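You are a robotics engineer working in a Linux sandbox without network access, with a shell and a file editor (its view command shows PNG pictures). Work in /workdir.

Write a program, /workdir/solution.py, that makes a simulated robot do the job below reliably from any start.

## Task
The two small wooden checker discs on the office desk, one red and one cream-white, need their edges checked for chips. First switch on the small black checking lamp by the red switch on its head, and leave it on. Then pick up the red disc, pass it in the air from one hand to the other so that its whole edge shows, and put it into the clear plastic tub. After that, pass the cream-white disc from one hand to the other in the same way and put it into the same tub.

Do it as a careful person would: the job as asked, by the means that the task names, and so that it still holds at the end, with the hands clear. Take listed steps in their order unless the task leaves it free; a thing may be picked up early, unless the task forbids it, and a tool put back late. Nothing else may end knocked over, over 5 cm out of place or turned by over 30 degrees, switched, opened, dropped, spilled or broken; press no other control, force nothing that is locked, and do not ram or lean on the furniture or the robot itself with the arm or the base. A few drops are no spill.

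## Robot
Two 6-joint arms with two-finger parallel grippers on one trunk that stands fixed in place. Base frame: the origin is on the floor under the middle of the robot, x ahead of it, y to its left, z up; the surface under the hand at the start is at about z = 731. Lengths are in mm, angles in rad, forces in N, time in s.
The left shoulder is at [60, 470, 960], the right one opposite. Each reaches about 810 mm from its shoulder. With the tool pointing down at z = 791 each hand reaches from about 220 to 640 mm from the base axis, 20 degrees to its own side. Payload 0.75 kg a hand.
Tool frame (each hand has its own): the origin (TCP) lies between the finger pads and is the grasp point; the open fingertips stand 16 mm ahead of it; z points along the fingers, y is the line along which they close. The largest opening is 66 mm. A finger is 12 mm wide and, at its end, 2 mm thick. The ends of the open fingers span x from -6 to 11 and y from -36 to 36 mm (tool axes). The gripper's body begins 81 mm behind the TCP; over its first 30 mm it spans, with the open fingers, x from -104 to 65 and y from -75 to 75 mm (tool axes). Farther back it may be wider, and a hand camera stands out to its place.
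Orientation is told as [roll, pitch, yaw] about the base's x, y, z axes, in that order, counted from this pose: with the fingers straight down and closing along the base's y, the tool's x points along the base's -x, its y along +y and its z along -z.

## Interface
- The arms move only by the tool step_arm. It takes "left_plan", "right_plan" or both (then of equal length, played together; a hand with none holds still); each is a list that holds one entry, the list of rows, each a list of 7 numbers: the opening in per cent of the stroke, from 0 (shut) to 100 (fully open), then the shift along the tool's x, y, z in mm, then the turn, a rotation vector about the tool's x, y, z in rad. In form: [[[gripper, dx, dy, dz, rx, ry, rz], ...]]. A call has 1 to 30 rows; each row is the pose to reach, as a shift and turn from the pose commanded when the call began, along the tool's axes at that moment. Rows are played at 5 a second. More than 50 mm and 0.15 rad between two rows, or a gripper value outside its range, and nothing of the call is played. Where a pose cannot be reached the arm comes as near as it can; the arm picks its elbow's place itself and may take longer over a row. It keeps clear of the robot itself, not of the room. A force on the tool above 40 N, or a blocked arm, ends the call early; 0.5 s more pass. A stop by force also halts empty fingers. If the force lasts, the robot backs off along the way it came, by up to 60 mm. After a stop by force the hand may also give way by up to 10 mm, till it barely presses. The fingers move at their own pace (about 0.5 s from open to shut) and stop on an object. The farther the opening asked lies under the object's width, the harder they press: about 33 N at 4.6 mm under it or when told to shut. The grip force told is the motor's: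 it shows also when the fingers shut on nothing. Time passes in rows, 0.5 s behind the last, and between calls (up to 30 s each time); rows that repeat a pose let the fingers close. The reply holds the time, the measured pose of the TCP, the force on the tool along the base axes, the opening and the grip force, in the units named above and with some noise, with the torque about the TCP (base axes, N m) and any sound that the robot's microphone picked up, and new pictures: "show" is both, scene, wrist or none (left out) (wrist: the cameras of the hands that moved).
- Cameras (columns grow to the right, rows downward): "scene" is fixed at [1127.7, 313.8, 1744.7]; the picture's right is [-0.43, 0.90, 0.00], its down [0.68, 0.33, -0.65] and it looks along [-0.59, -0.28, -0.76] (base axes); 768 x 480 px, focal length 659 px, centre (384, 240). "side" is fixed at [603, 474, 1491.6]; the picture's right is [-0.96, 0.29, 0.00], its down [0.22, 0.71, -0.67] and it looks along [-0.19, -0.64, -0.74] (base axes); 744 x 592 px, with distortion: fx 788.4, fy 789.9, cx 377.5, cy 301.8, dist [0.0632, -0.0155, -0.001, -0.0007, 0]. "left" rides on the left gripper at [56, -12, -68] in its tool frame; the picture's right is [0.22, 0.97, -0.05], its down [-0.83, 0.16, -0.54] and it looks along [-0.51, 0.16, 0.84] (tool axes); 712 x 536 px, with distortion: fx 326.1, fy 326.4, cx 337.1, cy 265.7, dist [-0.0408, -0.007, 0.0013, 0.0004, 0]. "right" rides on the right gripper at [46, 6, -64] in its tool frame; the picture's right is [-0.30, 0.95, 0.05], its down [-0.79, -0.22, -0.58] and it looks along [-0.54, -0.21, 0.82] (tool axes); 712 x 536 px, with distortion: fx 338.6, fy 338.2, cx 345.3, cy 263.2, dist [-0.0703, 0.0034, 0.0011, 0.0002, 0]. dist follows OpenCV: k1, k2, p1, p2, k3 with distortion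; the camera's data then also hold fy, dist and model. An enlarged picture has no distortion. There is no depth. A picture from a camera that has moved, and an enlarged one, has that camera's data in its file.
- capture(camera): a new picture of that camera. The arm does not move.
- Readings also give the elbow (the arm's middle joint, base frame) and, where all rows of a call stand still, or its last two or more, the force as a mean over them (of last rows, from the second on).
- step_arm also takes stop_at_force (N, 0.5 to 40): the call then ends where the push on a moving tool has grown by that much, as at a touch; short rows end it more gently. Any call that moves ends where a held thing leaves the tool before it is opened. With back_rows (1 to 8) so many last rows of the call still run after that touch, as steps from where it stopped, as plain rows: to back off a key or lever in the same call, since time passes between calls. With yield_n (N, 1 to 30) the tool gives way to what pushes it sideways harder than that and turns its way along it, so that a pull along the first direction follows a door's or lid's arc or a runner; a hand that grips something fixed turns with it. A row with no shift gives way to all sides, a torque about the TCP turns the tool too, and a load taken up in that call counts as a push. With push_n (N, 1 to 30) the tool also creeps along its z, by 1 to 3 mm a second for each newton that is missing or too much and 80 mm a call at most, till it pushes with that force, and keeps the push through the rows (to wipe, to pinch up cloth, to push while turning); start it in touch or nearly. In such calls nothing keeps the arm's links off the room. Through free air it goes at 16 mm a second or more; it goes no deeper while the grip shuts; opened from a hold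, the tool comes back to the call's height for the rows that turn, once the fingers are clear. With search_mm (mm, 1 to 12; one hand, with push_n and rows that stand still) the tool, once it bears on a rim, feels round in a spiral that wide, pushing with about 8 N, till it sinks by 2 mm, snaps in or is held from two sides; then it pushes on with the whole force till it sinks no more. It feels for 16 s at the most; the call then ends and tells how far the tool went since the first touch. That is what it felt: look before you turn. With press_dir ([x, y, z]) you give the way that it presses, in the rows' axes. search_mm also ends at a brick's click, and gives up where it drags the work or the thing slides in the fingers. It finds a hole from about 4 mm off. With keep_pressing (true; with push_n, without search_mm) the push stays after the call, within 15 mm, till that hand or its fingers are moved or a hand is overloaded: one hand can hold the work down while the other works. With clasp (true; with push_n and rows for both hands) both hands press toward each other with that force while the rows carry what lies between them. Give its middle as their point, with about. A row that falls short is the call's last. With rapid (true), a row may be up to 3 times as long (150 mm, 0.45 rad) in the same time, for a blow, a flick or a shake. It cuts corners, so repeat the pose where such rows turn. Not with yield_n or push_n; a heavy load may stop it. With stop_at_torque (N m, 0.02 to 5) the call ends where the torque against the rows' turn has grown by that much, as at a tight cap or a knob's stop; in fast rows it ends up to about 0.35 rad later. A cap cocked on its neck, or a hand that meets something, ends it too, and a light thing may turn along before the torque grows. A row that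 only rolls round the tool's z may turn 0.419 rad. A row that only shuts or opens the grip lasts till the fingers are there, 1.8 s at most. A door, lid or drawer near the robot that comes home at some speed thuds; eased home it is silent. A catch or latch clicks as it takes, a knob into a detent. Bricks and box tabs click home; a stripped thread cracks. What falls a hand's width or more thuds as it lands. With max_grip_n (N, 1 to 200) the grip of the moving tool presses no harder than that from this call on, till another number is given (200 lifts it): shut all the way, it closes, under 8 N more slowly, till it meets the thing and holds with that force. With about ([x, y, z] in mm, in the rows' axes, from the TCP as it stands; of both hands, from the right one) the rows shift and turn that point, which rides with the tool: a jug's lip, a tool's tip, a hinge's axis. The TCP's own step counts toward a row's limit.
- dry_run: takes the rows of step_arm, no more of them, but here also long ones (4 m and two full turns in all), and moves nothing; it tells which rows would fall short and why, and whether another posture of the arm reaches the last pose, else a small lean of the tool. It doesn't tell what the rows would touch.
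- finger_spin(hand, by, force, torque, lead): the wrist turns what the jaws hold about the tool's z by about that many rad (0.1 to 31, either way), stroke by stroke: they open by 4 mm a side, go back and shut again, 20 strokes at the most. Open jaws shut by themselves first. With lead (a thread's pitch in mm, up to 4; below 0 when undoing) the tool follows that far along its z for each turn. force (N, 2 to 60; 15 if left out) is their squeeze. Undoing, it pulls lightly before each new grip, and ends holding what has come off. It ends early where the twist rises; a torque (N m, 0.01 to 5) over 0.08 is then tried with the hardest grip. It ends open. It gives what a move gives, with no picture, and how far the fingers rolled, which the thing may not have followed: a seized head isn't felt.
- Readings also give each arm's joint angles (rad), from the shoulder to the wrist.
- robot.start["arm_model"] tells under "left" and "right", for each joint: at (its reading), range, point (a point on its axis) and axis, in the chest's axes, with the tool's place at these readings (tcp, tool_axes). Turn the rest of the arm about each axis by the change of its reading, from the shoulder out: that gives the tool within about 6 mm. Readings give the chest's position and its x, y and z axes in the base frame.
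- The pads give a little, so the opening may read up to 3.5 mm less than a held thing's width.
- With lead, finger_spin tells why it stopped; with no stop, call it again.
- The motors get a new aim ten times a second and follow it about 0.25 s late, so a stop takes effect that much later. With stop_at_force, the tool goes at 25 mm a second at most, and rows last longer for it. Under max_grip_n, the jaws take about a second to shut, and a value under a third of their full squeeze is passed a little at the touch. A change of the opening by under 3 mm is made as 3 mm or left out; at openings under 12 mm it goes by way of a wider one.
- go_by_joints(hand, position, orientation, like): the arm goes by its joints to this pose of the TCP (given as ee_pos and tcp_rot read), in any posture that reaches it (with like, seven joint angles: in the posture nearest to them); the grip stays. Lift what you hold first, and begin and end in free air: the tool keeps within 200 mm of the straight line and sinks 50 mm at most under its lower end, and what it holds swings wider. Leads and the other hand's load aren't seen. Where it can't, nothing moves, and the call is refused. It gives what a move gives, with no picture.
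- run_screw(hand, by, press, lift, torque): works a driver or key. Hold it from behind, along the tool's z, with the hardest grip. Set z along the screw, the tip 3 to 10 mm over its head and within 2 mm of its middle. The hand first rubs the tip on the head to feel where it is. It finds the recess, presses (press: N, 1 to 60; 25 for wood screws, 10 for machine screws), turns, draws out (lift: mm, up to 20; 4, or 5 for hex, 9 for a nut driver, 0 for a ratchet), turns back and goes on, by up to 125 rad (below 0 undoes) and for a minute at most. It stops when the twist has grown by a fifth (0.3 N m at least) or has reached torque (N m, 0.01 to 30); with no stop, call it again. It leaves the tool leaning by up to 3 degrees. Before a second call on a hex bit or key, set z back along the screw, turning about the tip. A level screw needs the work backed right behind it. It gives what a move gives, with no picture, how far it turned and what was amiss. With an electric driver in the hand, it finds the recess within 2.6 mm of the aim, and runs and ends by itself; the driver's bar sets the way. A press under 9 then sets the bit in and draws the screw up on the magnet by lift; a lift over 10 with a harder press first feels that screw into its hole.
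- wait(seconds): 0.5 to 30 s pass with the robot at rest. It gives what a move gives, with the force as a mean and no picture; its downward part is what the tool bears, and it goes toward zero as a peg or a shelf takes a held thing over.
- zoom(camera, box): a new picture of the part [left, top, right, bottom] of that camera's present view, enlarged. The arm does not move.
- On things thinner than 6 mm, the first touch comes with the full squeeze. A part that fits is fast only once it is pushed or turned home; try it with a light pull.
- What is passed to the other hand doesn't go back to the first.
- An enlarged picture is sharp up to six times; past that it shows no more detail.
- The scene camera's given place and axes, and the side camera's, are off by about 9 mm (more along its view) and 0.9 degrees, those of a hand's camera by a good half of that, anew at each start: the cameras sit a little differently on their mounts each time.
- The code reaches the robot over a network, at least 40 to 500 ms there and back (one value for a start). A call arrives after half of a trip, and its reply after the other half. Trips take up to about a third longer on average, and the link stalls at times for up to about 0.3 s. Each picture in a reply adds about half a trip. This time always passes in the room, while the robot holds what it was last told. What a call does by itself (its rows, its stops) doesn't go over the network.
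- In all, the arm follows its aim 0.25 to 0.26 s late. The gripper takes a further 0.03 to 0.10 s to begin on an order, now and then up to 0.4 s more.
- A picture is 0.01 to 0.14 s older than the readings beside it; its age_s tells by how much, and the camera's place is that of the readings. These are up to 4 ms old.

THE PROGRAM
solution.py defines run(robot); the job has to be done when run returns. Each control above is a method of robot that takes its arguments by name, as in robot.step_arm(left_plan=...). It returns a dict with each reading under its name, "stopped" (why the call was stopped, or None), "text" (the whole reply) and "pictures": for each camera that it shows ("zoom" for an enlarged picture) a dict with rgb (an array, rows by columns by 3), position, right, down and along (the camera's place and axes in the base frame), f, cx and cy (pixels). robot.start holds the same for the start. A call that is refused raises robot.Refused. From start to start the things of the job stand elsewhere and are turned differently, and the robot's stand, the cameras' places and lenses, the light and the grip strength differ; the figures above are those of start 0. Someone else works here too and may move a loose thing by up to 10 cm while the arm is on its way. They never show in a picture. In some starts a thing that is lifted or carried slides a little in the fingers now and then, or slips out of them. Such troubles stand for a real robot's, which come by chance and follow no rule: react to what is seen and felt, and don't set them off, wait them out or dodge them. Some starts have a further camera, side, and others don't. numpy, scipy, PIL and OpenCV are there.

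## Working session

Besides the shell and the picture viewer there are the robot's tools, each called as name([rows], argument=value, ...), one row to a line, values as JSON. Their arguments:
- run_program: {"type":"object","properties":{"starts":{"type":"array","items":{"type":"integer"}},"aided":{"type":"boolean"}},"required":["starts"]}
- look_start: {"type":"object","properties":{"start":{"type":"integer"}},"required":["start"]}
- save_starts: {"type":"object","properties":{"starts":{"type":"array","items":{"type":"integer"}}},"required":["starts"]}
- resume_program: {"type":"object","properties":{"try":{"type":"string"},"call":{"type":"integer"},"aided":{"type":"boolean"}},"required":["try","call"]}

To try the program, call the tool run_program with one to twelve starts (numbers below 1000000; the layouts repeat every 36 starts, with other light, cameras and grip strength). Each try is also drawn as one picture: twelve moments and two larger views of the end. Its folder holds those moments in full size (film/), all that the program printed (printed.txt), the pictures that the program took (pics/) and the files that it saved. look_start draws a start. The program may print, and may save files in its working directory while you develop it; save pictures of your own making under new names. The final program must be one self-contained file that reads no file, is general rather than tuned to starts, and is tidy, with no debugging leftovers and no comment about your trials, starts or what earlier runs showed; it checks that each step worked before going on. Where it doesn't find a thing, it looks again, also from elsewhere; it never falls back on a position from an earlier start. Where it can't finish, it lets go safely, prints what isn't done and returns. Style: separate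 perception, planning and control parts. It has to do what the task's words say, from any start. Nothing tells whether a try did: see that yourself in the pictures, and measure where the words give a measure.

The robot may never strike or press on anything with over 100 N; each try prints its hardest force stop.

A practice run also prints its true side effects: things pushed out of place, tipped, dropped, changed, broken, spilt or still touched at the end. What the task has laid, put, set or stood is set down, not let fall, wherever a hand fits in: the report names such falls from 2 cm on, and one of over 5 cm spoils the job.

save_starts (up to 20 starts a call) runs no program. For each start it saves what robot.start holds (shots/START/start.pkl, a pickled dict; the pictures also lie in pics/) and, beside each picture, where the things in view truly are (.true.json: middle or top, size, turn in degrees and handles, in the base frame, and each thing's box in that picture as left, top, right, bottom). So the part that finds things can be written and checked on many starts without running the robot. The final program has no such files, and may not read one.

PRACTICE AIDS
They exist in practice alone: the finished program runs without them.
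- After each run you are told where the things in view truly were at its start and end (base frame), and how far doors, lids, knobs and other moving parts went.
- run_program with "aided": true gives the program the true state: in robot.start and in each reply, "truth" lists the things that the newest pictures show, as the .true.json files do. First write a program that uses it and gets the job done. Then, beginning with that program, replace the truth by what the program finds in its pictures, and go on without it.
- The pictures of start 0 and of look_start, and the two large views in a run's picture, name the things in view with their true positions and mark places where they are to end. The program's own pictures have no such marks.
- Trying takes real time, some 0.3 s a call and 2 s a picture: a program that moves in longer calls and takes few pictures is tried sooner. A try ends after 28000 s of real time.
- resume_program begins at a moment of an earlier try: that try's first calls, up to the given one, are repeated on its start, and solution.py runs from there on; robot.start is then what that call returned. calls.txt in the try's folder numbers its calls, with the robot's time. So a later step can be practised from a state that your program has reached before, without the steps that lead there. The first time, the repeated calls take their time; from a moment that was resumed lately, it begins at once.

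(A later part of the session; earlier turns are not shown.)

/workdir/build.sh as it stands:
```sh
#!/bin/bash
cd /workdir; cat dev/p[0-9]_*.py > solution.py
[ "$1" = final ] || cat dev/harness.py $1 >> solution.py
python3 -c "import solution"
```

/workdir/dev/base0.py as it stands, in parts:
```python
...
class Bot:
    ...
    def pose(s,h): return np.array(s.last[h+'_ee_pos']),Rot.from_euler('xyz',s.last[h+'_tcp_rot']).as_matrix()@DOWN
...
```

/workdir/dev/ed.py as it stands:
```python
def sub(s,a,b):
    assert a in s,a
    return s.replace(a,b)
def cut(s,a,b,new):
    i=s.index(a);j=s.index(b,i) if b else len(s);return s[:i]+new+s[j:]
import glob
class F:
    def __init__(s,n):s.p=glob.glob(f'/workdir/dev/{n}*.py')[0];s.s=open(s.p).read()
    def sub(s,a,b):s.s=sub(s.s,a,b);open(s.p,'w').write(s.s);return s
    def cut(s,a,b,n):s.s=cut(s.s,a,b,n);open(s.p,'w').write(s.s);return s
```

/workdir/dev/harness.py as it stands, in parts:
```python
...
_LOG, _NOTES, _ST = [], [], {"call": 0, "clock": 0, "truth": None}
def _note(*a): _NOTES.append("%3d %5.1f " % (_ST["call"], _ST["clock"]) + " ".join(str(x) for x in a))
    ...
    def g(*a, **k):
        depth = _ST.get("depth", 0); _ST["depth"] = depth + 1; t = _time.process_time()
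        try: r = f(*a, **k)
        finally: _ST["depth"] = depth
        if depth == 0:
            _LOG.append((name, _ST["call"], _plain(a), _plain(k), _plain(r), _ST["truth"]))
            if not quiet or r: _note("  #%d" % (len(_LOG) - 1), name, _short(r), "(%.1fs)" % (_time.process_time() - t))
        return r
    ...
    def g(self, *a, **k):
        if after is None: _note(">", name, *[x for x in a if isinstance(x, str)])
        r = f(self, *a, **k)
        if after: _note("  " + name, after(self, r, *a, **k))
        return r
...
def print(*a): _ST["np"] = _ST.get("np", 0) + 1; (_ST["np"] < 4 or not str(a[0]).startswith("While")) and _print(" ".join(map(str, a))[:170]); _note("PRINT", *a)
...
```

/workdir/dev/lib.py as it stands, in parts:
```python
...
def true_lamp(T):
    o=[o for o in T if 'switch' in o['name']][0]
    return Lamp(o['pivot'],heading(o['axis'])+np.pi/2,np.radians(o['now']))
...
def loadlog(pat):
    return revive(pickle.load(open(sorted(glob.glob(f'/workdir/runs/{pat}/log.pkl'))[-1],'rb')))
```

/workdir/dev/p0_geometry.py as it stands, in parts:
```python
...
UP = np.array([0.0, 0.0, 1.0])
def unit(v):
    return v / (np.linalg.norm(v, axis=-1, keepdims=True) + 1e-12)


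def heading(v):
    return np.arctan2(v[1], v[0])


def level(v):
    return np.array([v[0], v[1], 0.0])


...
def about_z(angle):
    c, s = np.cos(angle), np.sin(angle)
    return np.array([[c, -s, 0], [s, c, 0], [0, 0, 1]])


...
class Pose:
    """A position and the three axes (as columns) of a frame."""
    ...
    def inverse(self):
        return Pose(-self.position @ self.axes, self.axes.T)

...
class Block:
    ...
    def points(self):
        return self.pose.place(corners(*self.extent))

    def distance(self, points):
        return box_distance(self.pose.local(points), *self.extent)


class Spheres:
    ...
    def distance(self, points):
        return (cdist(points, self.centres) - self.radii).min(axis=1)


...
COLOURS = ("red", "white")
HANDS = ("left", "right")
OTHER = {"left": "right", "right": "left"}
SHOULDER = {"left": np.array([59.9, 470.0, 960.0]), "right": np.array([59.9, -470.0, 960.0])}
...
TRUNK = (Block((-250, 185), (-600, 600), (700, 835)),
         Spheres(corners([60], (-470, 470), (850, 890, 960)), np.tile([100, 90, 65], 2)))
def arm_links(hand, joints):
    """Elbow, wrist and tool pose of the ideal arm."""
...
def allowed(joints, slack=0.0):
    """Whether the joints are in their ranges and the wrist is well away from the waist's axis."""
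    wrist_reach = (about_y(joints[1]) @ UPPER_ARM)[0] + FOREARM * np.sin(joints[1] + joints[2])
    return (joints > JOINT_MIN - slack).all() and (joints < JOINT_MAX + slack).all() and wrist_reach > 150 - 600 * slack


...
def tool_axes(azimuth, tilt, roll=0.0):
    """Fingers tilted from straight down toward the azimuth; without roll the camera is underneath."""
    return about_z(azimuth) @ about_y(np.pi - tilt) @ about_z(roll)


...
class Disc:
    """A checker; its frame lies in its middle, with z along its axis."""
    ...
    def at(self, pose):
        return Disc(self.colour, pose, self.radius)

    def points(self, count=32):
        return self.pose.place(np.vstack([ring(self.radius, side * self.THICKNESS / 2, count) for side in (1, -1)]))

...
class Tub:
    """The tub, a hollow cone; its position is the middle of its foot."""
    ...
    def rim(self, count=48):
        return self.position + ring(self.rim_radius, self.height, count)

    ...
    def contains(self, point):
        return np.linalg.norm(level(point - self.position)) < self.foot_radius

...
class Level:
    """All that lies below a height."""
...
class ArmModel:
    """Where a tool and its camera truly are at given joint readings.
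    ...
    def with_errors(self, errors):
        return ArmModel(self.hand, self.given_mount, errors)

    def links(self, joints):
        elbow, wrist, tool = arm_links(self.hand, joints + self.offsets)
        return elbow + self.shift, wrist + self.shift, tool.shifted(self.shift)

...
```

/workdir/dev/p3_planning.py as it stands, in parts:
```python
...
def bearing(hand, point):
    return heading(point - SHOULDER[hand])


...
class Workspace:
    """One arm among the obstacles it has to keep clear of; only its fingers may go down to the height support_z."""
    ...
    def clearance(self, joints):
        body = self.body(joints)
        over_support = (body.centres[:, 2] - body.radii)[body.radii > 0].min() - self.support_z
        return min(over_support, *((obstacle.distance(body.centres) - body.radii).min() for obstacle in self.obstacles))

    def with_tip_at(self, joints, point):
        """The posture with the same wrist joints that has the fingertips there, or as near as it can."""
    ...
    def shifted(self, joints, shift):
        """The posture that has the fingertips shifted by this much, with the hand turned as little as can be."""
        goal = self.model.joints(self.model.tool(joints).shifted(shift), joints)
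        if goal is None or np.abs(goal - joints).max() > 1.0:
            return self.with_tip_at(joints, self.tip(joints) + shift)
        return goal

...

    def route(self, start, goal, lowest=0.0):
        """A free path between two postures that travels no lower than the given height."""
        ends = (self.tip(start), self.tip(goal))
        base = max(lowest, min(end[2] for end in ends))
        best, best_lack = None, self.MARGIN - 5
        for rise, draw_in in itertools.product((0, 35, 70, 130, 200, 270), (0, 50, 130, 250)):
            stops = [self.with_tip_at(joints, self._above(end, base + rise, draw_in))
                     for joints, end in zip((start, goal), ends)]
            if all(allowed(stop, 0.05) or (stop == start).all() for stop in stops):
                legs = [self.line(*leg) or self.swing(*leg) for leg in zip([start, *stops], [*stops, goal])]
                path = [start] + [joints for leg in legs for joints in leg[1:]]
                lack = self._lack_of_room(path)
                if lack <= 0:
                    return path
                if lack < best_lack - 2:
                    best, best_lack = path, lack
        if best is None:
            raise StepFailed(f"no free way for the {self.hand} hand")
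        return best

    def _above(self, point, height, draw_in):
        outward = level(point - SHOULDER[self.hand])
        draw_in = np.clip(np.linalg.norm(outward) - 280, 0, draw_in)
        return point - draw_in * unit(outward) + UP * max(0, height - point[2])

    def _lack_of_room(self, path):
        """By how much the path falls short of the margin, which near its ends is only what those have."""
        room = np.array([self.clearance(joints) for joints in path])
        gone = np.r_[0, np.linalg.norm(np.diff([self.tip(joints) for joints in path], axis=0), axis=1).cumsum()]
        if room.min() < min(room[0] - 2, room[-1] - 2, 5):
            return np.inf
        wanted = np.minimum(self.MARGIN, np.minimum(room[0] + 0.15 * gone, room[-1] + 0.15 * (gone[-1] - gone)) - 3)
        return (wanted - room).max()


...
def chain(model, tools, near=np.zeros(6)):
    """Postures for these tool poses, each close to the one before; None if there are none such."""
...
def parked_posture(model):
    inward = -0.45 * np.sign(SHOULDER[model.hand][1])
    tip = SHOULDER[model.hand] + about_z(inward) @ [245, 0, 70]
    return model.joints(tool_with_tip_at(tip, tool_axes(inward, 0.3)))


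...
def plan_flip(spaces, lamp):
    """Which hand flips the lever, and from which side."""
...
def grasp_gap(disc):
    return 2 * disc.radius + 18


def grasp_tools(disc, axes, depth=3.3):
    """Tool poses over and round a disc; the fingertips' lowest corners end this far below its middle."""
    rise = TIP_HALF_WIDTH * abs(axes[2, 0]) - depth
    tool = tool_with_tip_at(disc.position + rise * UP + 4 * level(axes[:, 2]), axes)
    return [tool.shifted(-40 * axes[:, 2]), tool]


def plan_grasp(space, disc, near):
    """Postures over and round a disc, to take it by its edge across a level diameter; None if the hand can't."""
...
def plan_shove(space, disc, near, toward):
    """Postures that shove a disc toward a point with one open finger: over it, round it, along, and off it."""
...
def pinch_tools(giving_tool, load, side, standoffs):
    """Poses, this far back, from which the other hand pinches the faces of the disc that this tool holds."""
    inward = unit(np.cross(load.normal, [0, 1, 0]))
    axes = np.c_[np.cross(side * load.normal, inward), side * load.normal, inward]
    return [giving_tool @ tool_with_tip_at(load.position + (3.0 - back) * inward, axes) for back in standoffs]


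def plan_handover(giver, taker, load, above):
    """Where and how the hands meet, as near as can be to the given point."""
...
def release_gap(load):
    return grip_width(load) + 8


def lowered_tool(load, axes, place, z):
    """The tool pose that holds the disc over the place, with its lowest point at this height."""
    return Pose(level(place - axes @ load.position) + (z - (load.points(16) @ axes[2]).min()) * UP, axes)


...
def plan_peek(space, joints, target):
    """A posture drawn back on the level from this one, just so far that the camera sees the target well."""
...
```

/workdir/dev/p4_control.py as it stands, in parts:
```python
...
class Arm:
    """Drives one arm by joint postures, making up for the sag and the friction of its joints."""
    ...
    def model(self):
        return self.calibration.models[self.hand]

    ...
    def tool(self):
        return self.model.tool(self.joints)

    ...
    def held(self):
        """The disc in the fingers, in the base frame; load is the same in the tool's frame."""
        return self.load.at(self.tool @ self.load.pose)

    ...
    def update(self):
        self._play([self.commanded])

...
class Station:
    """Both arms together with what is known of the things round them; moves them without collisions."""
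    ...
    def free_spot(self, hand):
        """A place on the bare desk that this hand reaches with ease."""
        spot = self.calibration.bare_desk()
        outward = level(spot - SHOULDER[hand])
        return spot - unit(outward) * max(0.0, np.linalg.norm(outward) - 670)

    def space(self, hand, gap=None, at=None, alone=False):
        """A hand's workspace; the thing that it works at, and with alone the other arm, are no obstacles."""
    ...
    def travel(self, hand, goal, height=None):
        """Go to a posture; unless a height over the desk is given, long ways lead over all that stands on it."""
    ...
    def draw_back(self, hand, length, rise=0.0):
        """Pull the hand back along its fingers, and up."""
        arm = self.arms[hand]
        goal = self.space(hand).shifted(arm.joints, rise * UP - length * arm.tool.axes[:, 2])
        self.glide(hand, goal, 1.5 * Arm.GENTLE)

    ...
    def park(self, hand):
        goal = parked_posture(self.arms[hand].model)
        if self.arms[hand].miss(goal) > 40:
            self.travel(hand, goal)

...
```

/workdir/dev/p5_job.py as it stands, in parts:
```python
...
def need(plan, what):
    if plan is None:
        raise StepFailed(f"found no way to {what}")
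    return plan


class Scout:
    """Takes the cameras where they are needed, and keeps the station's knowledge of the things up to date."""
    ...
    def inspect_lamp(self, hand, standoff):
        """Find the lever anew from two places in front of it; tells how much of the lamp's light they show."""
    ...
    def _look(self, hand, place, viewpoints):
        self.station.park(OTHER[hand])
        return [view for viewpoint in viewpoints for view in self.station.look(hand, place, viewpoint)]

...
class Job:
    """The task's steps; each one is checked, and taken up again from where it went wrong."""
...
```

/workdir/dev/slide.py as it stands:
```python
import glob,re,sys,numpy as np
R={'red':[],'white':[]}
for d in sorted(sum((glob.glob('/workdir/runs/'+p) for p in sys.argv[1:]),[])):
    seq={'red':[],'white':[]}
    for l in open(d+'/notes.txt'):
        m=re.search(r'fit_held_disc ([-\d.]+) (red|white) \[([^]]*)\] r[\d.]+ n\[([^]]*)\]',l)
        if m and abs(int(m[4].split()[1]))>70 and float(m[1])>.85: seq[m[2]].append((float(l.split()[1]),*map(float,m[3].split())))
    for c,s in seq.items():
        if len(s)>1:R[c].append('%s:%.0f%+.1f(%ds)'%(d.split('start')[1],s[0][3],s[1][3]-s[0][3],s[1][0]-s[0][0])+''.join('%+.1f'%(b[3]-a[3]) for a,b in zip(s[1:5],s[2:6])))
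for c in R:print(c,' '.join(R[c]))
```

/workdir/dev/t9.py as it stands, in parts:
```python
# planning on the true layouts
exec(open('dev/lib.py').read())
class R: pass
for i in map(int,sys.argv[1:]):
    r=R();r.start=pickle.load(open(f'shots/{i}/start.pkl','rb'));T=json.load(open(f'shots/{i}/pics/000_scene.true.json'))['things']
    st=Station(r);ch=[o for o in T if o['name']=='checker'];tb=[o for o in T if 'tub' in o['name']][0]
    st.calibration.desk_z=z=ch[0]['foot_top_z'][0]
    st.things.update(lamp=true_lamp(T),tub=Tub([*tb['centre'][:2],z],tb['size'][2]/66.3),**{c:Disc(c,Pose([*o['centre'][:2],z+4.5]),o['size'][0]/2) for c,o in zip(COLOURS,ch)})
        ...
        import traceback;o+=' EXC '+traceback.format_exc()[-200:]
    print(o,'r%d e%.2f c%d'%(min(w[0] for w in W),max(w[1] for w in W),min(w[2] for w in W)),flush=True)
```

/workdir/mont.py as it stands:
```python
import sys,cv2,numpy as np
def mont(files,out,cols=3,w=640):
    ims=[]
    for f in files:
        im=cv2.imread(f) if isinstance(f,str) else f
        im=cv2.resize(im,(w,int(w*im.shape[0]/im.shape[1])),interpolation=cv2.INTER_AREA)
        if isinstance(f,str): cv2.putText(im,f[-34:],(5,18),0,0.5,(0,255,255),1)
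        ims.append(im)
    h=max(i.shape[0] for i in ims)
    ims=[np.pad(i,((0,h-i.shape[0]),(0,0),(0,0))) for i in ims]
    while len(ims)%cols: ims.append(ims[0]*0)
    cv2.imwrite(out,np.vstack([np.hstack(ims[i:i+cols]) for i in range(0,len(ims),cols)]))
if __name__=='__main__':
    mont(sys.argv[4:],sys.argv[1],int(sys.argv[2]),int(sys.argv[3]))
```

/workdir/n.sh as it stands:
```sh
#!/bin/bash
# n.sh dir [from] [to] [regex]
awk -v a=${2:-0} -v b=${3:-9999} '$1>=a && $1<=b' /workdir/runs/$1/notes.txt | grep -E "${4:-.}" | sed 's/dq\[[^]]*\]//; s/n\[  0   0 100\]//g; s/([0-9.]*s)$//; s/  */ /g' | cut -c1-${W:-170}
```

```bash
cd /workdir && cat > /tmp/e4.py <<'EOF'
exec(open('dev/ed.py').read())
p3 = F('p3')
p3.cut("    def route(", "            if all(allowed(stop, 0.05)", '''    def route(self, start, goal, lowest=0.0):
        """A free path between two postures that, if it can, travels no lower than the given height."""
        ends = (self.tip(start), self.tip(goal))
        base, rises = min(end[2] for end in ends), np.array([0, 35, 70, 130, 200, 270])
        heights = [*(max(lowest, base) + rises), *(z for z in base + rises[::-1] if z < lowest)]
        best, best_lack = None, self.MARGIN - 5
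        for height, leeway in itertools.product(heights, (0, 50, 130, 250)):
            stops = [self._above(joints, height, leeway) for joints in (start, goal)]
''')
p3.cut("    def _above(", "    def _lack_of_room(", '''    def _above(self, joints, height, leeway):
        """The posture raised to this height, and drawn by up to the leeway toward an easy reach."""
        tip, outward = self.tip(joints), level(arm_links(self.hand, joints)[1] - SHOULDER[self.hand])
        draw_in = np.clip(np.linalg.norm(outward) - 250, -leeway, leeway)
        return self.with_tip_at(joints, tip - draw_in * unit(level(tip - SHOULDER[self.hand]))
                                + UP * max(0, height - tip[2]))

''')
EOF
cp dev/p3_planning.py /tmp/p3.bak
cat > dev/t10.py <<'EOF'
# planning on perturbed layouts
exec(open('dev/lib.py').read())
import traceback
class R: pass
def fake_release(space,tub,load):
    az=bearing(space.hand,tub.position)
    for tilt in (0.3,0.45,0.6,0.75,0.9):
        for roll in (rng.choice([0,0,1.5,-1.5]),0):
            ax=tool_axes(az,tilt,roll);q=chain(space.model,[lowered_tool(load,ax,tub.position,tub.rim()[0,2]+14)])
            if q:return q*2
for seed in range(int(sys.argv[1]),int(sys.argv[2])):
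    i=seed%36;rng=np.random.default_rng(seed)
    r=R();r.start=pickle.load(open(f'shots/{i}/start.pkl','rb'));T=json.load(open(f'shots/{i}/pics/000_scene.true.json'))['things']
    st=Station(r);ch=[o for o in T if o['name']=='checker'];tb=[o for o in T if 'tub' in o['name']][0]
    for h in HANDS:
        m=st.calibration.models[h];e=rng.normal(size=15)*ArmModel.SPREAD*.8;e[6:9]*=.5;st.calibration.models[h]=m.with_errors(e)
    st.calibration.desk_z=z=ch[0]['foot_top_z'][0]
    st.things.update(lamp=true_lamp(T),tub=Tub([*tb['centre'][:2],z],tb['size'][2]/66.3),**{c:Disc(c,Pose([*o['centre'][:2],z+4.5]),o['size'][0]/2) for c,o in zip(COLOURS,ch)})
    mid=np.mean([st.things[c].position for c in COLOURS]+[[480,0,z]],0);mid[2]=z;st.calibration.bare_desk=lambda:mid-[0,40,0]
    if seed>=1000:
        for c in COLOURS:
            for k in range(50):
                D=st.things[c];D=D.at(D.pose.shifted(about_z(rng.uniform(0,6.3))@[rng.uniform(30,100),0,0]))
                if D.position[0]>270 and all(t.distance(D.points()).min()>20 for n,t in st.things.items() if n!=c) and not st.things['tub'].contains(D.position): st.things[c]=D;break
    W=[]
    def fol(self,path,pace):
        self.joints=path[-1];sp=st.space(self.hand);W.append((min(np.linalg.norm(level(self.model.links(j)[1]-SHOULDER[self.hand])) for j in path),max(j[2] for j in path),min(sp.clearance(j) for j in path[len(path)//4:1+len(path)*3//4:2])))
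    Arm.follow=fol
    def d(p,pt): return 'None' if p is None else '%d/%d'%((np.degrees(heading(p.axes[:,2])-pt)+180)%360-180,round(np.degrees(np.arccos(min(1,-p.axes[2,2])))))
    o=f'{seed}:';t=time.time();A,B=st.arms['right'],st.arms['left'];bad=False
    try:
        sc=Scout(st);Arm.view=lambda s:None
        o+=' %d%d%d'%(len(sc._look('right',mid,Scout.SURVEY)),len(sc._look('left',mid,Scout.SURVEY)),len(sc._look('left',st.things['tub'].position,Scout.WIDE)))
        L=st.things['lamp'];f=plan_flip([st.space(h,0.,'lamp',True) for h in HANDS],L);o+=' flip '+f.hand[0]+d(f,L.facing+np.pi)
        fit_lamp=lambda v,l:(l,1);glow=lambda v:0
        st.park(OTHER[f.hand]);sc.inspect_lamp(f.hand,f.postures[0])
        for c in COLOURS:
            o+=f' | {c[0]}{st.things[c].position[:2].astype(int)} '
            for k in range(5):
                D=st.things[c];g=plan_grasp(st.space('right',grasp_gap(D),c,True),D,A.joints)
                if g:break
                s=need(plan_shove(st.space('left',grasp_gap(D),c,True),D,B.joints,st.free_spot('right')),'shove');st.park('right');B.opening=grasp_gap(D);st.travel('left',s[0]);B.gap=B.opening;B.joints=s[-1]
                mv=level(B.model.tool(s[-2]).position-B.model.tool(s[1]).position);st.things[c]=D.at(D.pose.shifted(mv-9*unit(mv)));o+=' shove '+d(B.model.tool(s[1]),bearing('left',D.position))+str(mv[:2].astype(int))
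            st.park('left')
            o+=d(A.model.tool(g[1]),bearing('right',D.position));A.opening=grasp_gap(D);st.travel('right',g[0]);A.joints=g[1]
            A.load=D.at(A.model.tool(g[1]).inverse()@D.pose);del st.things[c];A.gap=2*D.radius;A.opening=0;st.draw_back('right',15,45)
            p=need(plan_handover(st.space('right',alone=True),st.space('left',36,alone=True),A.load,np.r_[mid[:2],z+85]),'hand over');st.travel('right',p.giving,60);B.gap=B.opening=36;st.travel('left',p.taking)
            B.joints=chain(B.model,pinch_tools(A.tool,A.load,p.side,[0]),B.joints)[0];B.load=D.at(B.tool.inverse()@A.tool@A.load.pose);A.load=None;B.gap=9;B.opening=0
            A.gap=A.opening=grasp_gap(D);st.draw_back('right',70);st.park('right')
            tub=st.things['tub'];sp=st.space('left',release_gap(B.load),'tub',True);q=fake_release(sp,tub,B.load)
            st.travel('left',plan_peek(sp,q[0],tub.position+tub.height*UP),tub.height+35);st.travel('left',q[0],0.);B.load=None;B.gap=B.opening=17;sc._look('left',tub.position,Scout.STEEP);B.gap=66
        st.park('left')
    except Exception as e:
        bad=True;o+=' EXC '+repr(e)+' line %d'%traceback.extract_tb(e.__traceback__)[0].lineno
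    if bad or os.environ.get('ALL'):print(o,'r%d e%.2f c%d'%(min(w[0] for w in W),max(w[1] for w in W),min(w[2] for w in W)),'%.0fs'%(time.time()-t),flush=True)
EOF
time ALL=1 python3 dev/t10.py 0 4
```

```text
0: 552 flip r45/88 | r[ 450 -137] 15/25 | w[ 411 -204] 0/40 r166 e2.61 c11 2s
1: 552 flip l0/88 | r[362 -94] 0/20 | w[ 492 -175] 0/25 r175 e2.59 c11 2s
2: 552 flip l0/88 | r[481  32] 0/30 | w[463 127] 0/45 r138 e2.80 c11 2s
3: 552 flip r15/88 | r[ 314 -346] -75/30 | w[ 396 -132] 0/20 r139 e2.73 c11 2s
real	0m7.333s
user	0m7.243s
sys	0m0.235s
```

```bash
cd /workdir && (python3 dev/t10.py 0 180 > /tmp/a.txt & python3 dev/t10.py 1008 1188 > /tmp/b.txt; wait); cat /tmp/a.txt /tmp/b.txt | cut -c1-220
```

```text
(no output)
```

```bash
cd /workdir && cat > /tmp/r2.py <<'EOF'
exec(open('dev/lib.py').read())
L=loadlog('022_start14403')
name,call,a,k,r,_=L[48]
space,disc,near=a
lamp,tub=L[47][4].thing,L[44][4].thing
sp=Workspace(space.model,50,[*TRUNK,Level(728.5),lamp,tub,disc])
try:
    p=sp.route(near,r[0],728.5+205);print(np.array([sp.tip(j) for j in p[::4]]).round().tolist())
except StepFailed as e:print(e)
rng=np.random.default_rng(0);G=[];t=time.time()
while len(G)<300:
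    D=disc.at(Pose([rng.uniform(260,680),rng.uniform(-450,200),733]))
    if min(lamp.distance(D.points()).min(),tub.distance(D.points()).min())<20 or tub.contains(D.position):continue
    q=chain(space.model,grasp_tools(D,tool_axes(bearing('right',D.position)+rng.normal()*.9,rng.uniform(.17,.8))))
    s=Workspace(space.model,50,[*TRUNK,Level(728.5),lamp,tub,D])
    if q and s.clearance(q[0])>2 and max(map(strain,q))<4:G.append((q[0],s))
bad=0;ln=[]
for i,(g,s) in enumerate(G):
    for a in (near,parked_posture(space.model),):
        try:p=s.route(a,g,728.5+205);ln.append(np.linalg.norm(np.diff([s.tip(j) for j in p],axis=0),axis=1).sum())
        except StepFailed:bad+=1;print(s.tip(g).round(),np.degrees(g).round(),round(s.clearance(g))) if bad<8 else 0
print(bad,np.mean(ln),np.max(ln),time.time()-t)
EOF
python3 /tmp/r2.py; python3 /tmp/e4.py; python3 /tmp/r2.py
```

```text
no free way for the right hand
[ 268. -320.  770.] [ 45.   8. 145. -33.  25. 102.] 13
[ 268. -320.  770.] [ 45.   8. 145. -33.  25. 102.] 13
[ 300. -433.  764.] [ 32.  13. 162.  64. -35.  -7.] 4
[ 300. -433.  764.] [ 32.  13. 162.  64. -35.  -7.] 4
[ 303. -406.  769.] [  8.   5. 151.  37.  12. -56.] 33
[ 303. -406.  769.] [  8.   5. 151.  37.  12. -56.] 33
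[ 278. -438.  768.] [ 22.   3. 161.  89. -17. -42.] 9
36 461.22792944181975 767.3462963870818 21.026843309402466
[[481.0, -118.0, 856.0], [459.0, -136.0, 900.0], [434.0, -162.0, 933.0], [402.0, -210.0, 933.0], [369.0, -258.0, 933.0], [336.0, -305.0, 933.0], [316.0, -332.0, 906.0], [307.0, -336.0, 851.0], [298.0, -341.0, 795.0]]
0 459.773958528188 767.3462963870818 20.879658222198486
```

```bash
cd /workdir && python3 dev/scan.py '022*' | cut -c1-200; python3 dev/slide.py '022*' | cut -c1-200; (python3 dev/t10.py 0 108 > /tmp/a.txt & python3 dev/t10.py 1008 1116 > /tmp/b.txt; wait); cat /tmp/a.txt /tmp/b.txt | cut -c1-220; ls dev
```

```text
022_start18004 red@24 low 0.00; lamp@45 moved 7; slide@90 3.1
022_start25207 slide@73 3.8; slide@96 6.2
022_start28808 shove; white@89 moved 90; shove; white@96 moved 90; shove; white@103 moved 55; slide@130 4.9
022_start32409 held@70 low 0.70; slide@75 4.0; held@75 low 0.71; slide@112 5.3
022_start3600 slide@108 2.8
022_start36010 slide@111 3.8
red 10802:12+1.2(25s) 18004:14+1.3(21s) 21606:12+0.7(23s) 25207:13+3.3(24s) 28808:14-0.6(21s) 3600:14+1.1(29s) 36010:12-0.7(26s)
white 10802:14-0.1(35s) 18004:10+1.8(25s) 21606:11+0.8(23s) 25207:4+0.3(20s) 28808:12-4.7(22s) 32409:12-4.8(22s) 3600:12+1.8(24s) 36010:12+2.8(21s) 7201:14+0.7(26s)
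ba.py
base0.py
c1.py
c2.py
e1.py
e2.py
e3.py
e4.py
ed.py
fing.py
fitk.py
fitk2.py
h1.py
h2.py
h3.py
h4.py
h5.py
h6.py
h7.py
harness.py
lag.py
lib.py
p0_geometry.py
p1_vision.py
p2_things.py
p3_planning.py
p4_control.py
p5_job.py
scan.py
slide.py
t10.py
t5.py
t6.py
t7.py
t8.py
t9.py
v3.py
v4.py
x1.py
x2.py
```

```bash
cd /workdir && cat > dev/x3.py <<'EOF'
# emulated troubles: wrong beliefs and opened fingers
_done = set()
def _once(key): return key not in _done and not _done.add(key)
_rng = None
def _off(r0=40, r1=95): return about_z(_rng.uniform(0, 6.3)) @ [_rng.uniform(r0, r1), 0, 0]
_run0 = _run
def _run(robot):
    global _rng
    _rng = np.random.default_rng(int(robot.start["pictures"]["scene"]["rgb"].astype(int).sum()))
    _run0(robot)
def _wrong(job, colour):
    d = job.things[colour]
    for _ in range(100):
        n = d.at(d.pose.shifted(_off()))
        if n.position[0] > 290 and all(t.distance(n.points()).min() > 25 for k, t in job.things.items()): break
    job.things[colour] = n; _note("FAKE", colour, d.position, n.position)
_pick = Job.pick_up
def _pick2(s, colour, hand):
    if colour == "red" and _once("moved"): _wrong(s, colour)
    _pick(s, colour, hand)
    if colour == "red" and _once("drop1"): _ST["drop"] = hand
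Job.pick_up = _pick2
_rc = Scout.recheck_disc
def _rc2(s, hand, colour):
    r = _rc(s, hand, colour)
    if colour == "white" and hand == "right" and r < 7 and _once("late"): _wrong(s, colour)
    return r
Scout.recheck_disc = _rc2
_put = Job.get_over_tub
def _put2(s, hand):
    c = s.arms[hand].load.colour
    if c == "red" and _once("tub"):
        t = s.things["tub"]
        for _ in range(100):
            n = Tub(t.position + _off(), t.scale)
            if s.things["lamp"].distance(n.rim()).min() > 30 and np.linalg.norm(level(n.position - SHOULDER[hand])) < 700: break
        s.things["tub"] = n; _note("FAKE tub", t.position, n.position)
    if c == "white" and _once("drop2"): _ST["drop"] = hand
    return _put(s, hand)
Job.get_over_tub = _put2
_fol = Arm.follow
def _fol2(s, path, pace):
    if _ST.get("drop") == s.hand:
        _ST["drop"] = None; k = max(1, int(len(path) * _rng.uniform(0.1, 0.7)))
        _fol(s, path[:k], pace); _note("FAKE drop", s.held.position)
        s.robot.step_arm(**{s.hand + "_plan": [[[min(100, (s.gap + 14) / 0.66), 0, 0, 0, 0, 0, 0]] * 5]})
        path = path[k - 1:]
    _fol(s, path, pace)
Arm.follow = _fol2
EOF
./build.sh dev/x3.py
```

```text
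(no output)
```

run_program(starts=[14403,7201,10802,18004], aided=true)

```text
start 14403: the program ran to its end; ended at 447 s after 187 calls; force stops 0; side effects: none; picture: runs/023_start14403/film.png
truly, at the start (base frame, mm): bill lamp switch middle [530.0, -141.0, 876.0], turned to -25.0 degrees (shut -25.0, open 25.0); checker middle [314.0, -346.0, 734.0], turned -112.0 degrees; clear deli tub middle [535.0, 42.0, 764.0], turned -143.0 degrees; checker middle [396.0, -132.0, 734.0], turned 150.0 degrees; spare knob middle [549.0, -603.0, 973.0], turned -172.0 degrees; hose fitting middle [666.0, -512.0, 902.0], turned -76.0 degrees; top second spares cabinet drawer middle [634.0, -584.0, 978.0], slid to 0.0 (shut 0.0, open 125.0); top left spares cabinet drawer middle [706.0, -519.0, 978.0], slid to 0.0 (shut 0.0, open 125.0); star nozzle middle [595.0, -556.0, 823.0], turned -80.0 degrees; second second spares cabinet drawer middle [634.0, -584.0, 905.0], slid to 0.0 (shut 0.0, open 125.0); second left spares cabinet drawer middle [706.0, -519.0, 905.0], slid to 0.0 (shut 0.0, open 125.0); top third spares cabinet drawer middle [563.0, -650.0, 978.0], slid to 0.0 (shut 0.0, open 125.0); hose fitting middle [707.0, -521.0, 902.0], turned -80.0 degrees; spare knob middle [564.0, -652.0, 973.0], turned -105.0 degrees; second third spares cabinet drawer middle [563.0, -650.0, 905.0], slid to 0.0 (shut 0.0, open 125.0); third second spares cabinet drawer middle [634.0, -584.0, 832.0], slid to 0.0 (shut 0.0, open 125.0)
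truly, at the end (base frame, mm): bill lamp switch middle [530.0, -141.0, 888.0], turned to 25.0 degrees (shut -25.0, open 25.0); checker middle [544.0, 29.0, 738.0], turned -146.0 degrees; clear deli tub middle [535.0, 42.0, 764.0], turned -143.0 degrees; checker middle [552.0, 35.0, 747.0], turned 39.0 degrees; spare knob middle [549.0, -603.0, 973.0], turned -172.0 degrees; top third spares cabinet drawer middle [563.0, -650.0, 978.0], slid to 0.0 (shut 0.0, open 125.0); spare knob middle [564.0, -652.0, 973.0], turned -105.0 degrees; top right spares cabinet drawer middle [491.0, -715.0, 978.0], slid to 0.0 (shut 0.0, open 125.0); rubber foot middle [477.0, -700.0, 896.0], turned -107.0 degrees; top second spares cabinet drawer middle [634.0, -584.0, 978.0], slid to 0.0 (shut 0.0, open 125.0); second third spares cabinet drawer middle [563.0, -650.0, 905.0], slid to 0.0 (shut 0.0, open 125.0); star nozzle middle [595.0, -556.0, 823.0], turned -80.0 degrees; second right spares cabinet drawer middle [491.0, -715.0, 905.0], slid to 0.0 (shut 0.0, open 125.0); second second spares cabinet drawer middle [634.0, -584.0, 905.0], slid to 0.0 (shut 0.0, open 125.0); tap washer middle [549.0, -634.0, 817.0], turned 149.0 degrees
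truly, parts that move: bill lamp switch turns from -25 (shut) to 25 (open) degrees: -25 at the start, -25 to 25 on the way, 25 at the end; top second spares cabinet drawer slides from 0 (shut) to 125 (open) mm: 0 at the start, 0 to 0 on the way, 0 at the end; top left spares cabinet drawer slides from 0 (shut) to 125 (open) mm: 0 at the start, 0 to 0 on the way, 0 at the end; second second spares cabinet drawer slides from 0 (shut) to 125 (open) mm: 0 at the start, 0 to 0 on the way, 0 at the end; second left spares cabinet drawer slides from 0 (shut) to 125 (open) mm: 0 at the start, 0 to 0 on the way, 0 at the end; top third spares cabinet drawer slides from 0 (shut) to 125 (open) mm: 0 at the start, 0 to 0 on the way, 0 at the end; second third spares cabinet drawer slides from 0 (shut) to 125 (open) mm: 0 at the start, 0 to 0 on the way, 0 at the end; third second spares cabinet drawer slides from 0 (shut) to 125 (open) mm: 0 at the start, 0 to 0 on the way, 0 at the end
While passing the red disc over and into the tub: the red disc slipped from the right hand
While passing the white disc over and into the tub: the right hand missed the white disc
While passing the white disc over and into the tub: the white disc slipped from the left hand
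The lamp is on and both discs are in the tub.
calls 187 clock 447.2

start 7201: the program ran to its end; ended at 498 s after 183 calls; force stops 0; side effects: none; picture: runs/023_start7201/film.png
truly, at the start (base frame, mm): bill lamp switch middle [608.0, -39.0, 870.0], turned to -25.0 degrees (shut -25.0, open 25.0); checker middle [362.0, -94.0, 728.0], turned -168.0 degrees; clear deli tub middle [675.0, 269.0, 759.0], turned -61.0 degrees; checker middle [492.0, -175.0, 728.0], turned -35.0 degrees
truly, at the end (base frame, mm): bill lamp switch middle [608.0, -39.0, 882.0], turned to 25.0 degrees (shut -25.0, open 25.0); checker middle [704.0, 258.0, 745.0], turned -112.0 degrees; clear deli tub middle [675.0, 269.0, 759.0], turned -61.0 degrees; checker middle [682.0, 257.0, 746.0], turned -108.0 degrees; spare knob middle [644.0, -518.0, 967.0], turned -175.0 degrees; top right spares cabinet drawer middle [618.0, -614.0, 972.0], slid to 0.0 (shut 0.0, open 125.0); rubber foot middle [603.0, -600.0, 890.0], turned -102.0 degrees
truly, parts that move: bill lamp switch turns from -25 (shut) to 25 (open) degrees: -25 at the start, -25 to 25 on the way, 25 at the end; top office desk drawer slides from 0 (shut) to 525 (open) mm: 0 at the start, 0 to 0 on the way, 0 at the end; top second spares cabinet drawer slides from 0 (shut) to 125 (open) mm: 0 at the start, 0 to 0 on the way, 0 at the end; second second spares cabinet drawer slides from 0 (shut) to 125 (open) mm: 0 at the start, 0 to 0 on the way, 0 at the end; top left spares cabinet drawer slides from 0 (shut) to 125 (open) mm: 0 at the start, 0 to 0 on the way, 0 at the end; top third spares cabinet drawer slides from 0 (shut) to 125 (open) mm: 0 at the start, 0 to 0 on the way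, 0 at the end; second left spares cabinet drawer slides from 0 (shut) to 125 (open) mm: 0 at the start, 0 to 0 on the way, 0 at the end; second third spares cabinet drawer slides from 0 (shut) to 125 (open) mm: 0 at the start, 0 to 0 on the way, 0 at the end
While passing the red disc over and into the tub: the red disc slipped from the right hand
While passing the white disc over and into the tub: the right hand missed the white disc
While passing the white disc over and into the tub: the white disc slipped from the left hand
The lamp is on and both discs are in the tub.
calls 183 clock 497.9

start 10802: the program ran to its end; ended at 433 s after 173 calls; force stops 0; side effects: none; picture: runs/023_start10802/film.png
truly, at the start (base frame, mm): bill lamp switch middle [525.0, 323.0, 883.0], turned to -25.0 degrees (shut -25.0, open 25.0); checker middle [481.0, 32.0, 741.0], turned 35.0 degrees; clear deli tub middle [420.0, 624.0, 771.0], turned -172.0 degrees; checker middle [463.0, 127.0, 741.0], turned -82.0 degrees; desk phone zero key middle [586.0, 615.0, 775.0], slid to -0.0 (shut 0.0, open 2.0); desk phone nine key middle [605.0, 595.0, 780.0], slid to -0.0 (shut 0.0, open 2.0)
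truly, at the end (base frame, mm): bill lamp switch middle [525.0, 323.0, 894.0], turned to 25.0 degrees (shut -25.0, open 25.0); checker middle [448.0, 631.0, 756.0], turned 103.0 degrees; clear deli tub middle [420.0, 624.0, 771.0], turned -172.0 degrees; checker middle [414.0, 621.0, 745.0], turned 139.0 degrees
truly, parts that move: bill lamp switch turns from -25 (shut) to 25 (open) degrees: -25 at the start, -25 to 25 on the way, 25 at the end; desk phone zero key slides from 0 (shut) to 2 (open) mm: -0 at the start, -0 to -0 on the way, -0 at the end; desk phone nine key slides from 0 (shut) to 2 (open) mm: -0 at the start, -0 to -0 on the way, -0 at the end; top office desk drawer slides from 0 (shut) to 525 (open) mm: 0 at the start, 0 to 0 on the way, 0 at the end; top right spares cabinet drawer slides from 0 (shut) to 125 (open) mm: 0 at the start, 0 to 0 on the way, 0 at the end; second right spares cabinet drawer slides from 0 (shut) to 125 (open) mm: 0 at the start, 0 to 0 on the way, 0 at the end; top third spares cabinet drawer slides from 0 (shut) to 125 (open) mm: 0 at the start, 0 to 0 on the way, 0 at the end; second third spares cabinet drawer slides from 0 (shut) to 125 (open) mm: 0 at the start, 0 to 0 on the way, 0 at the end
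While passing the red disc over and into the tub: the red disc slipped from the right hand
While passing the white disc over and into the tub: the right hand missed the white disc
While passing the white disc over and into the tub: the white disc slipped from the left hand
The lamp is on and both discs are in the tub.
calls 173 clock 432.6

start 18004: the program ran to its end; ended at 610 s after 214 calls; force stops 0; side effects: none; picture: runs/023_start18004/film.png
truly, at the start (base frame, mm): bill lamp switch middle [621.0, 36.0, 883.0], turned to -25.0 degrees (shut -25.0, open 25.0); checker middle [315.0, -79.0, 741.0], turned 99.0 degrees; clear deli tub middle [618.0, 270.0, 772.0], turned 44.0 degrees; checker middle [541.0, -79.0, 741.0], turned 168.0 degrees; top office desk drawer middle [458.0, -237.0, 606.0], slid to 0.0 (shut 0.0, open 525.0)
truly, at the end (base frame, mm): bill lamp switch middle [621.0, 36.0, 895.0], turned to 25.0 degrees (shut -25.0, open 25.0); checker middle [633.0, 246.0, 756.0], turned -149.0 degrees; clear deli tub middle [618.0, 270.0, 772.0], turned 44.0 degrees; checker middle [637.0, 287.0, 745.0], turned 79.0 degrees; top right spares cabinet drawer middle [671.0, -537.0, 985.0], slid to 0.0 (shut 0.0, open 125.0); rubber foot middle [655.0, -524.0, 902.0], turned -98.0 degrees; spare knob middle [711.0, -420.0, 979.0], turned -128.0 degrees; second right spares cabinet drawer middle [671.0, -537.0, 912.0], slid to 0.0 (shut 0.0, open 125.0)
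truly, parts that move: bill lamp switch turns from -25 (shut) to 25 (open) degrees: -25 at the start, -25 to 25 on the way, 25 at the end; top office desk drawer slides from 0 (shut) to 525 (open) mm: 0 at the start, 0 to 0 on the way, 0 at the end; top second spares cabinet drawer slides from 0 (shut) to 125 (open) mm: 0 at the start, 0 to 0 on the way, 0 at the end; second second spares cabinet drawer slides from 0 (shut) to 125 (open) mm: 0 at the start, 0 to 0 on the way, 0 at the end; top third spares cabinet drawer slides from 0 (shut) to 125 (open) mm: 0 at the start, 0 to 0 on the way, 0 at the end; top left spares cabinet drawer slides from 0 (shut) to 125 (open) mm: 0 at the start, 0 to 0 on the way, 0 at the end; second third spares cabinet drawer slides from 0 (shut) to 125 (open) mm: 0 at the start, 0 to 0 on the way, 0 at the end; second left spares cabinet drawer slides from 0 (shut) to 125 (open) mm: 0 at the start, 0 to 0 on the way, 0 at the end
While passing the red disc over and into the tub: the red disc slipped from the right hand
While passing the white disc over and into the tub: the right hand missed the white disc
While passing the white disc over and into the tub: the white disc slipped from the left hand
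The lamp is on and both discs are in the tub.
calls 214 clock 610.1
```

```bash
cd /workdir && for r in 18004 7201; do echo == $r; W=140 ./n.sh 023_start$r 45 999 'FAKE|TRUE|PRINT|> search|> _look|fit_tub|fallen|!!'; done | head -90
```

```text
== 18004
 47 112.3 FAKE red [313.6 -76.9 741.9] [ 362.5 -129.3 741.9]
 50 122.9 > search red
 50 122.9 > _look right
 60 148.8 FAKE drop [389.4 -45.4 809.8]
 63 156.5 PRINT While passing the red disc over and into the tub: the red disc slipped from the right hand
 65 160.7 > search red
 65 160.7 > _look right
 67 166.3 TRUE checker [400. -34. 741.]
 79 200.2 TRUE checker [481. -32. 821.]
 92 228.7 FAKE tub [616.1 271. 737.4] [572.9 202. 737.4]
 96 254.6 TRUE checker [563. 218. 839.]
 96 254.6 #70 fit_tub 0.33 tub [572.8 202.1 737.4] s1.081 
 96 254.6 > search tub
 96 254.6 > _look left
 98 261.4 TRUE checker [572. 247. 926.]
100 265.4 TRUE checker [545. 198. 930.]
102 265.4 > _look left
104 271.8 TRUE checker [622. 311. 927.]
106 275.9 TRUE checker [602. 260. 931.]
106 275.9 > _look left
109 287.0 TRUE checker [445. 828. 918.]
111 291.1 TRUE checker [476. 785. 922.]
111 291.1 > _look left
114 301.1 TRUE checker [453. 305. 916.]
116 305.2 TRUE checker [425. 261. 920.]
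116 305.2 > _look right
119 314.9 TRUE checker [ 280. 363. 1023.]
121 318.7 #83 fit_tub 0.96 tub [617.3 269.6 737.4] s1.080 
124 337.8 TRUE checker [601. 264. 833.]
124 337.8 #87 fit_tub 1.00 tub [616.3 271.7 737.4] s1.070 
128 363.5 TRUE checker [599. 290. 840.]
128 363.5 #91 fit_tub 1.00 tub [616. 271.4 737.4] s1.067 
132 376.3 > _look left
135 386.2 TRUE checker [633. 246. 756.]
137 389.9 #92 fit_tub 1.00 tub [616.5 271.1 737.4] s1.074 
137 389.9 #94 find_fallen_discs [1.00 red [632.1 246.3 756.2] r15.3 n[-49 87 -2]] 
140 400.1 FAKE white [540.5 -78.2 741.9] [ 523.5 -162.5 741.9]
144 410.3 PRINT While passing the white disc over and into the tub: the right hand missed the white disc
149 421.3 > search white
149 421.3 > _look right
177 501.4 FAKE drop [515.5 64.7 880.4]
180 512.4 PRINT While passing the white disc over and into the tub: the white disc slipped from the left hand
182 517.6 > _look left
184 522.5 TRUE checker [518. 61. 741.]
186 526.1 #112 fit_tub 1.00 tub [616.3 271.2 737.4] s1.075 
186 526.1 > _look left
190 537.0 #114 fit_tub 1.00 tub [616.4 271.9 737.4] s1.072 
190 537.0 > search white
190 537.0 > _look left
203 581.4 TRUE checker [652. 285. 837.]
203 581.4 #125 fit_tub 1.00 tub [616.8 271.3 737.4] s1.069 
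207 593.5 > _look left
211 602.2 TRUE checker [637. 287. 745.]
213 605.8 #126 fit_tub 0.99 tub [616.5 271.4 737.4] s1.073 
213 605.8 #128 find_fallen_discs [1.00 white [637.1 288.1 747.2] r16.0 n[38 25 89]] 
214 610.1 PRINT The lamp is on and both discs are in the tub.
== 7201
 49 116.4 FAKE red [365.9 -94. 730. ] [ 302.5 -137.8 730. ]
 60 142.9 FAKE drop [362.4 -99.9 788.7]
 63 152.1 PRINT While passing the red disc over and into the tub: the red disc slipped from the right hand
 65 156.3 > search red
 65 156.3 > _look right
 67 161.8 TRUE checker [358. -99. 728.]
 78 192.1 TRUE checker [446. -90. 809.]
 91 220.1 FAKE tub [679. 269. 725.5] [664.4 344.4 725.5]
 94 238.1 TRUE checker [646. 358. 826.]
 94 238.1 #67 fit_tub 0.23 tub [662.8 339.9 725.5] s1.070 
 94 238.1 > search tub
 94 238.1 > _look left
 98 247.9 TRUE checker [634. 388. 913.]
100 251.8 TRUE checker [623. 332. 921.]
100 251.8 #70 fit_tub 1.00 tub [679.8 267.8 725.5] s1.068 
102 266.6 TRUE checker [658. 272. 827.]
102 266.6 #74 fit_tub 1.00 tub [678.5 268.7 725.5] s1.063 
106 279.3 > _look left
108 285.0 TRUE checker [704. 258. 746.]
110 288.4 #75 fit_tub 1.00 tub [679.2 269.3 725.5] s1.066 
110 288.4 #77 find_fallen_discs [1.00 red [708.3 258.9 748.9] r17.2 n[ 19 -10 98]] 
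113 298.1 FAKE white [ 496.8 -174.2 730. ] [ 575. -190.7 730. ]
118 310.1 PRINT While passing the white disc over and into the tub: the right hand missed the white disc
123 321.1 > search white
123 321.1 > _look right
149 393.1 FAKE drop [568.4 110.5 867.6]
152 402.0 PRINT While passing the white disc over and into the tub: the white disc slipped from the left hand
154 406.4 > _look left
156 411.9 TRUE checker [569. 106. 728.]
158 415.4 #95 fit_tub 0.99 tub [679.1 269. 725.5] s1.066 
158 415.4 > _look left
162 426.4 #97 fit_tub 1.00 tub [678.8 267.5 725.5] s1.060 
```

```bash
cd /workdir && for r in 14403 10802; do echo == $r; W=140 ./n.sh 023_start$r 45 999 'FAKE|TRUE'; done | head -40
```

```text
== 14403
 45 93.7 FAKE red [ 307. -349.7 732.1] [ 363.2 -282.8 732.1]
 55 119.4 FAKE drop [ 321.3 -272.6 858.7]
 62 138.1 TRUE checker [ 364. -259. 734.]
 76 174.6 TRUE checker [ 365. -146. 814.]
 92 200.9 FAKE tub [530.4 38.4 727.6] [592.7 100.4 727.6]
 95 217.0 TRUE checker [579. 120. 830.]
 98 225.8 TRUE checker [568. 177. 934.]
100 228.9 TRUE checker [532. 130. 937.]
102 243.7 TRUE checker [519. 52. 830.]
110 262.1 TRUE checker [544. 29. 738.]
115 273.8 FAKE white [ 392.2 -135.7 732.1] [406.2 -61.6 732.1]
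151 351.7 FAKE drop [ 370.9 -136.2 866.1]
158 369.9 TRUE checker [371. -38. 734.]
178 423.3 TRUE checker [567. 27. 831.]
184 440.1 TRUE checker [552. 35. 747.]
== 10802
 45 96.3 FAKE red [481.2 28.4 738.5] [549.6 -19.8 738.5]
 54 119.5 FAKE drop [482.1 27.5 799.8]
 74 168.9 TRUE checker [511. 63. 821.]
 86 190.2 FAKE tub [424.4 621.2 734. ] [379.7 611.4 734. ]
 89 209.2 TRUE checker [352. 613. 835.]
 91 216.0 TRUE checker [341. 650. 924.]
 93 219.5 TRUE checker [363. 599. 930.]
 95 234.3 TRUE checker [391. 622. 835.]
101 250.6 TRUE checker [448. 631. 756.]
106 263.5 FAKE white [464. 124.1 738.5] [422. 61.4 738.5]
126 306.6 TRUE checker [481. 32. 821.]
139 343.1 FAKE drop [431.7 396.7 875.1]
146 362.1 TRUE checker [359. 403. 741.]
164 411.7 TRUE checker [423. 643. 827.]
170 425.7 TRUE checker [414. 621. 745.]
```

```bash
cd /workdir && W=200 ./n.sh 023_start18004 96 121 'find_'; ls runs/023_start18004/pics | grep png | sed -n 28,48p | tr '\n' ' '; cat mont.py
```

```text
100 265.4 #71 find_tubs [0.52 tub [613.6 274.5 737.4] s1.085] 
100 265.4 #72 find_tubs [0.72 tub [617. 270.7 737.4] s1.074] 
102 265.4 #73 find_tubs [0.95 tub [628.9 266.8 737.4] s1.066, 0.51 tub [196.2 729.4 737.4] s0.995] 
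102 265.4 #74 find_tubs [0.81 tub [617.4 278.4 737.4] s1.076, 0.63 tub [484.9 812. 737.4] s1.003, 0.62 tub [451.7 262. 737.4] s0.954] 
106 275.9 #75 find_tubs [0.59 tub [616.7 271.9 737.4] s1.074] 
106 275.9 #76 find_tubs [0.57 tub [616.8 271.2 737.4] s1.074] 
121 318.7 #81 find_tubs [0.82 tub [617. 269.2 737.4] s1.081, 0.61 tub [896.9 535.9 737.4] s1.036, 0.60 tub [845. 176.6 737.4] s1.022] 
121 318.7 #82 find_tubs [0.89 tub [618.1 270.6 737.4] s1.073, 0.65 tub [799.4 673.1 737.4] s0.996, 0.64 tub [359.5 475.8 737.4] s0.993] 
103_left.png 104_right.png 106_left.png 107_right.png 115_left.png 116_right.png 123_left.png 126_left.png 128_left.png 129_scene.png 130_side.png 132_left.png 134_left.png 138_left.png 140_left.png 144_left.png 146_left.png 149_right.png 152_right.png 156_left.png 161_left.png import sys,cv2,numpy as np
def mont(files,out,cols=3,w=640):
    ims=[]
    for f in files:
        im=cv2.imread(f) if isinstance(f,str) else f
        im=cv2.resize(im,(w,int(w*im.shape[0]/im.shape[1])),interpolation=cv2.INTER_AREA)
        if isinstance(f,str): cv2.putText(im,f[-34:],(5,18),0,0.5,(0,255,255),1)
        ims.append(im)
    h=max(i.shape[0] for i in ims)
    ims=[np.pad(i,((0,h-i.shape[0]),(0,0),(0,0))) for i in ims]
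    while len(ims)%cols: ims.append(ims[0]*0)
    cv2.imwrite(out,np.vstack([np.hstack(ims[i:i+cols]) for i in range(0,len(ims),cols)]))
if __name__=='__main__':
    mont(sys.argv[4:],sys.argv[1],int(sys.argv[2]),int(sys.argv[3]))
```

```bash
cd /workdir/runs/023_start18004/pics && python3 /workdir/mont.py /tmp/m.png 3 480 123_left.png 126_left.png 128_left.png 132_left.png 134_left.png 152_right.png
```

```text
(no output)
```

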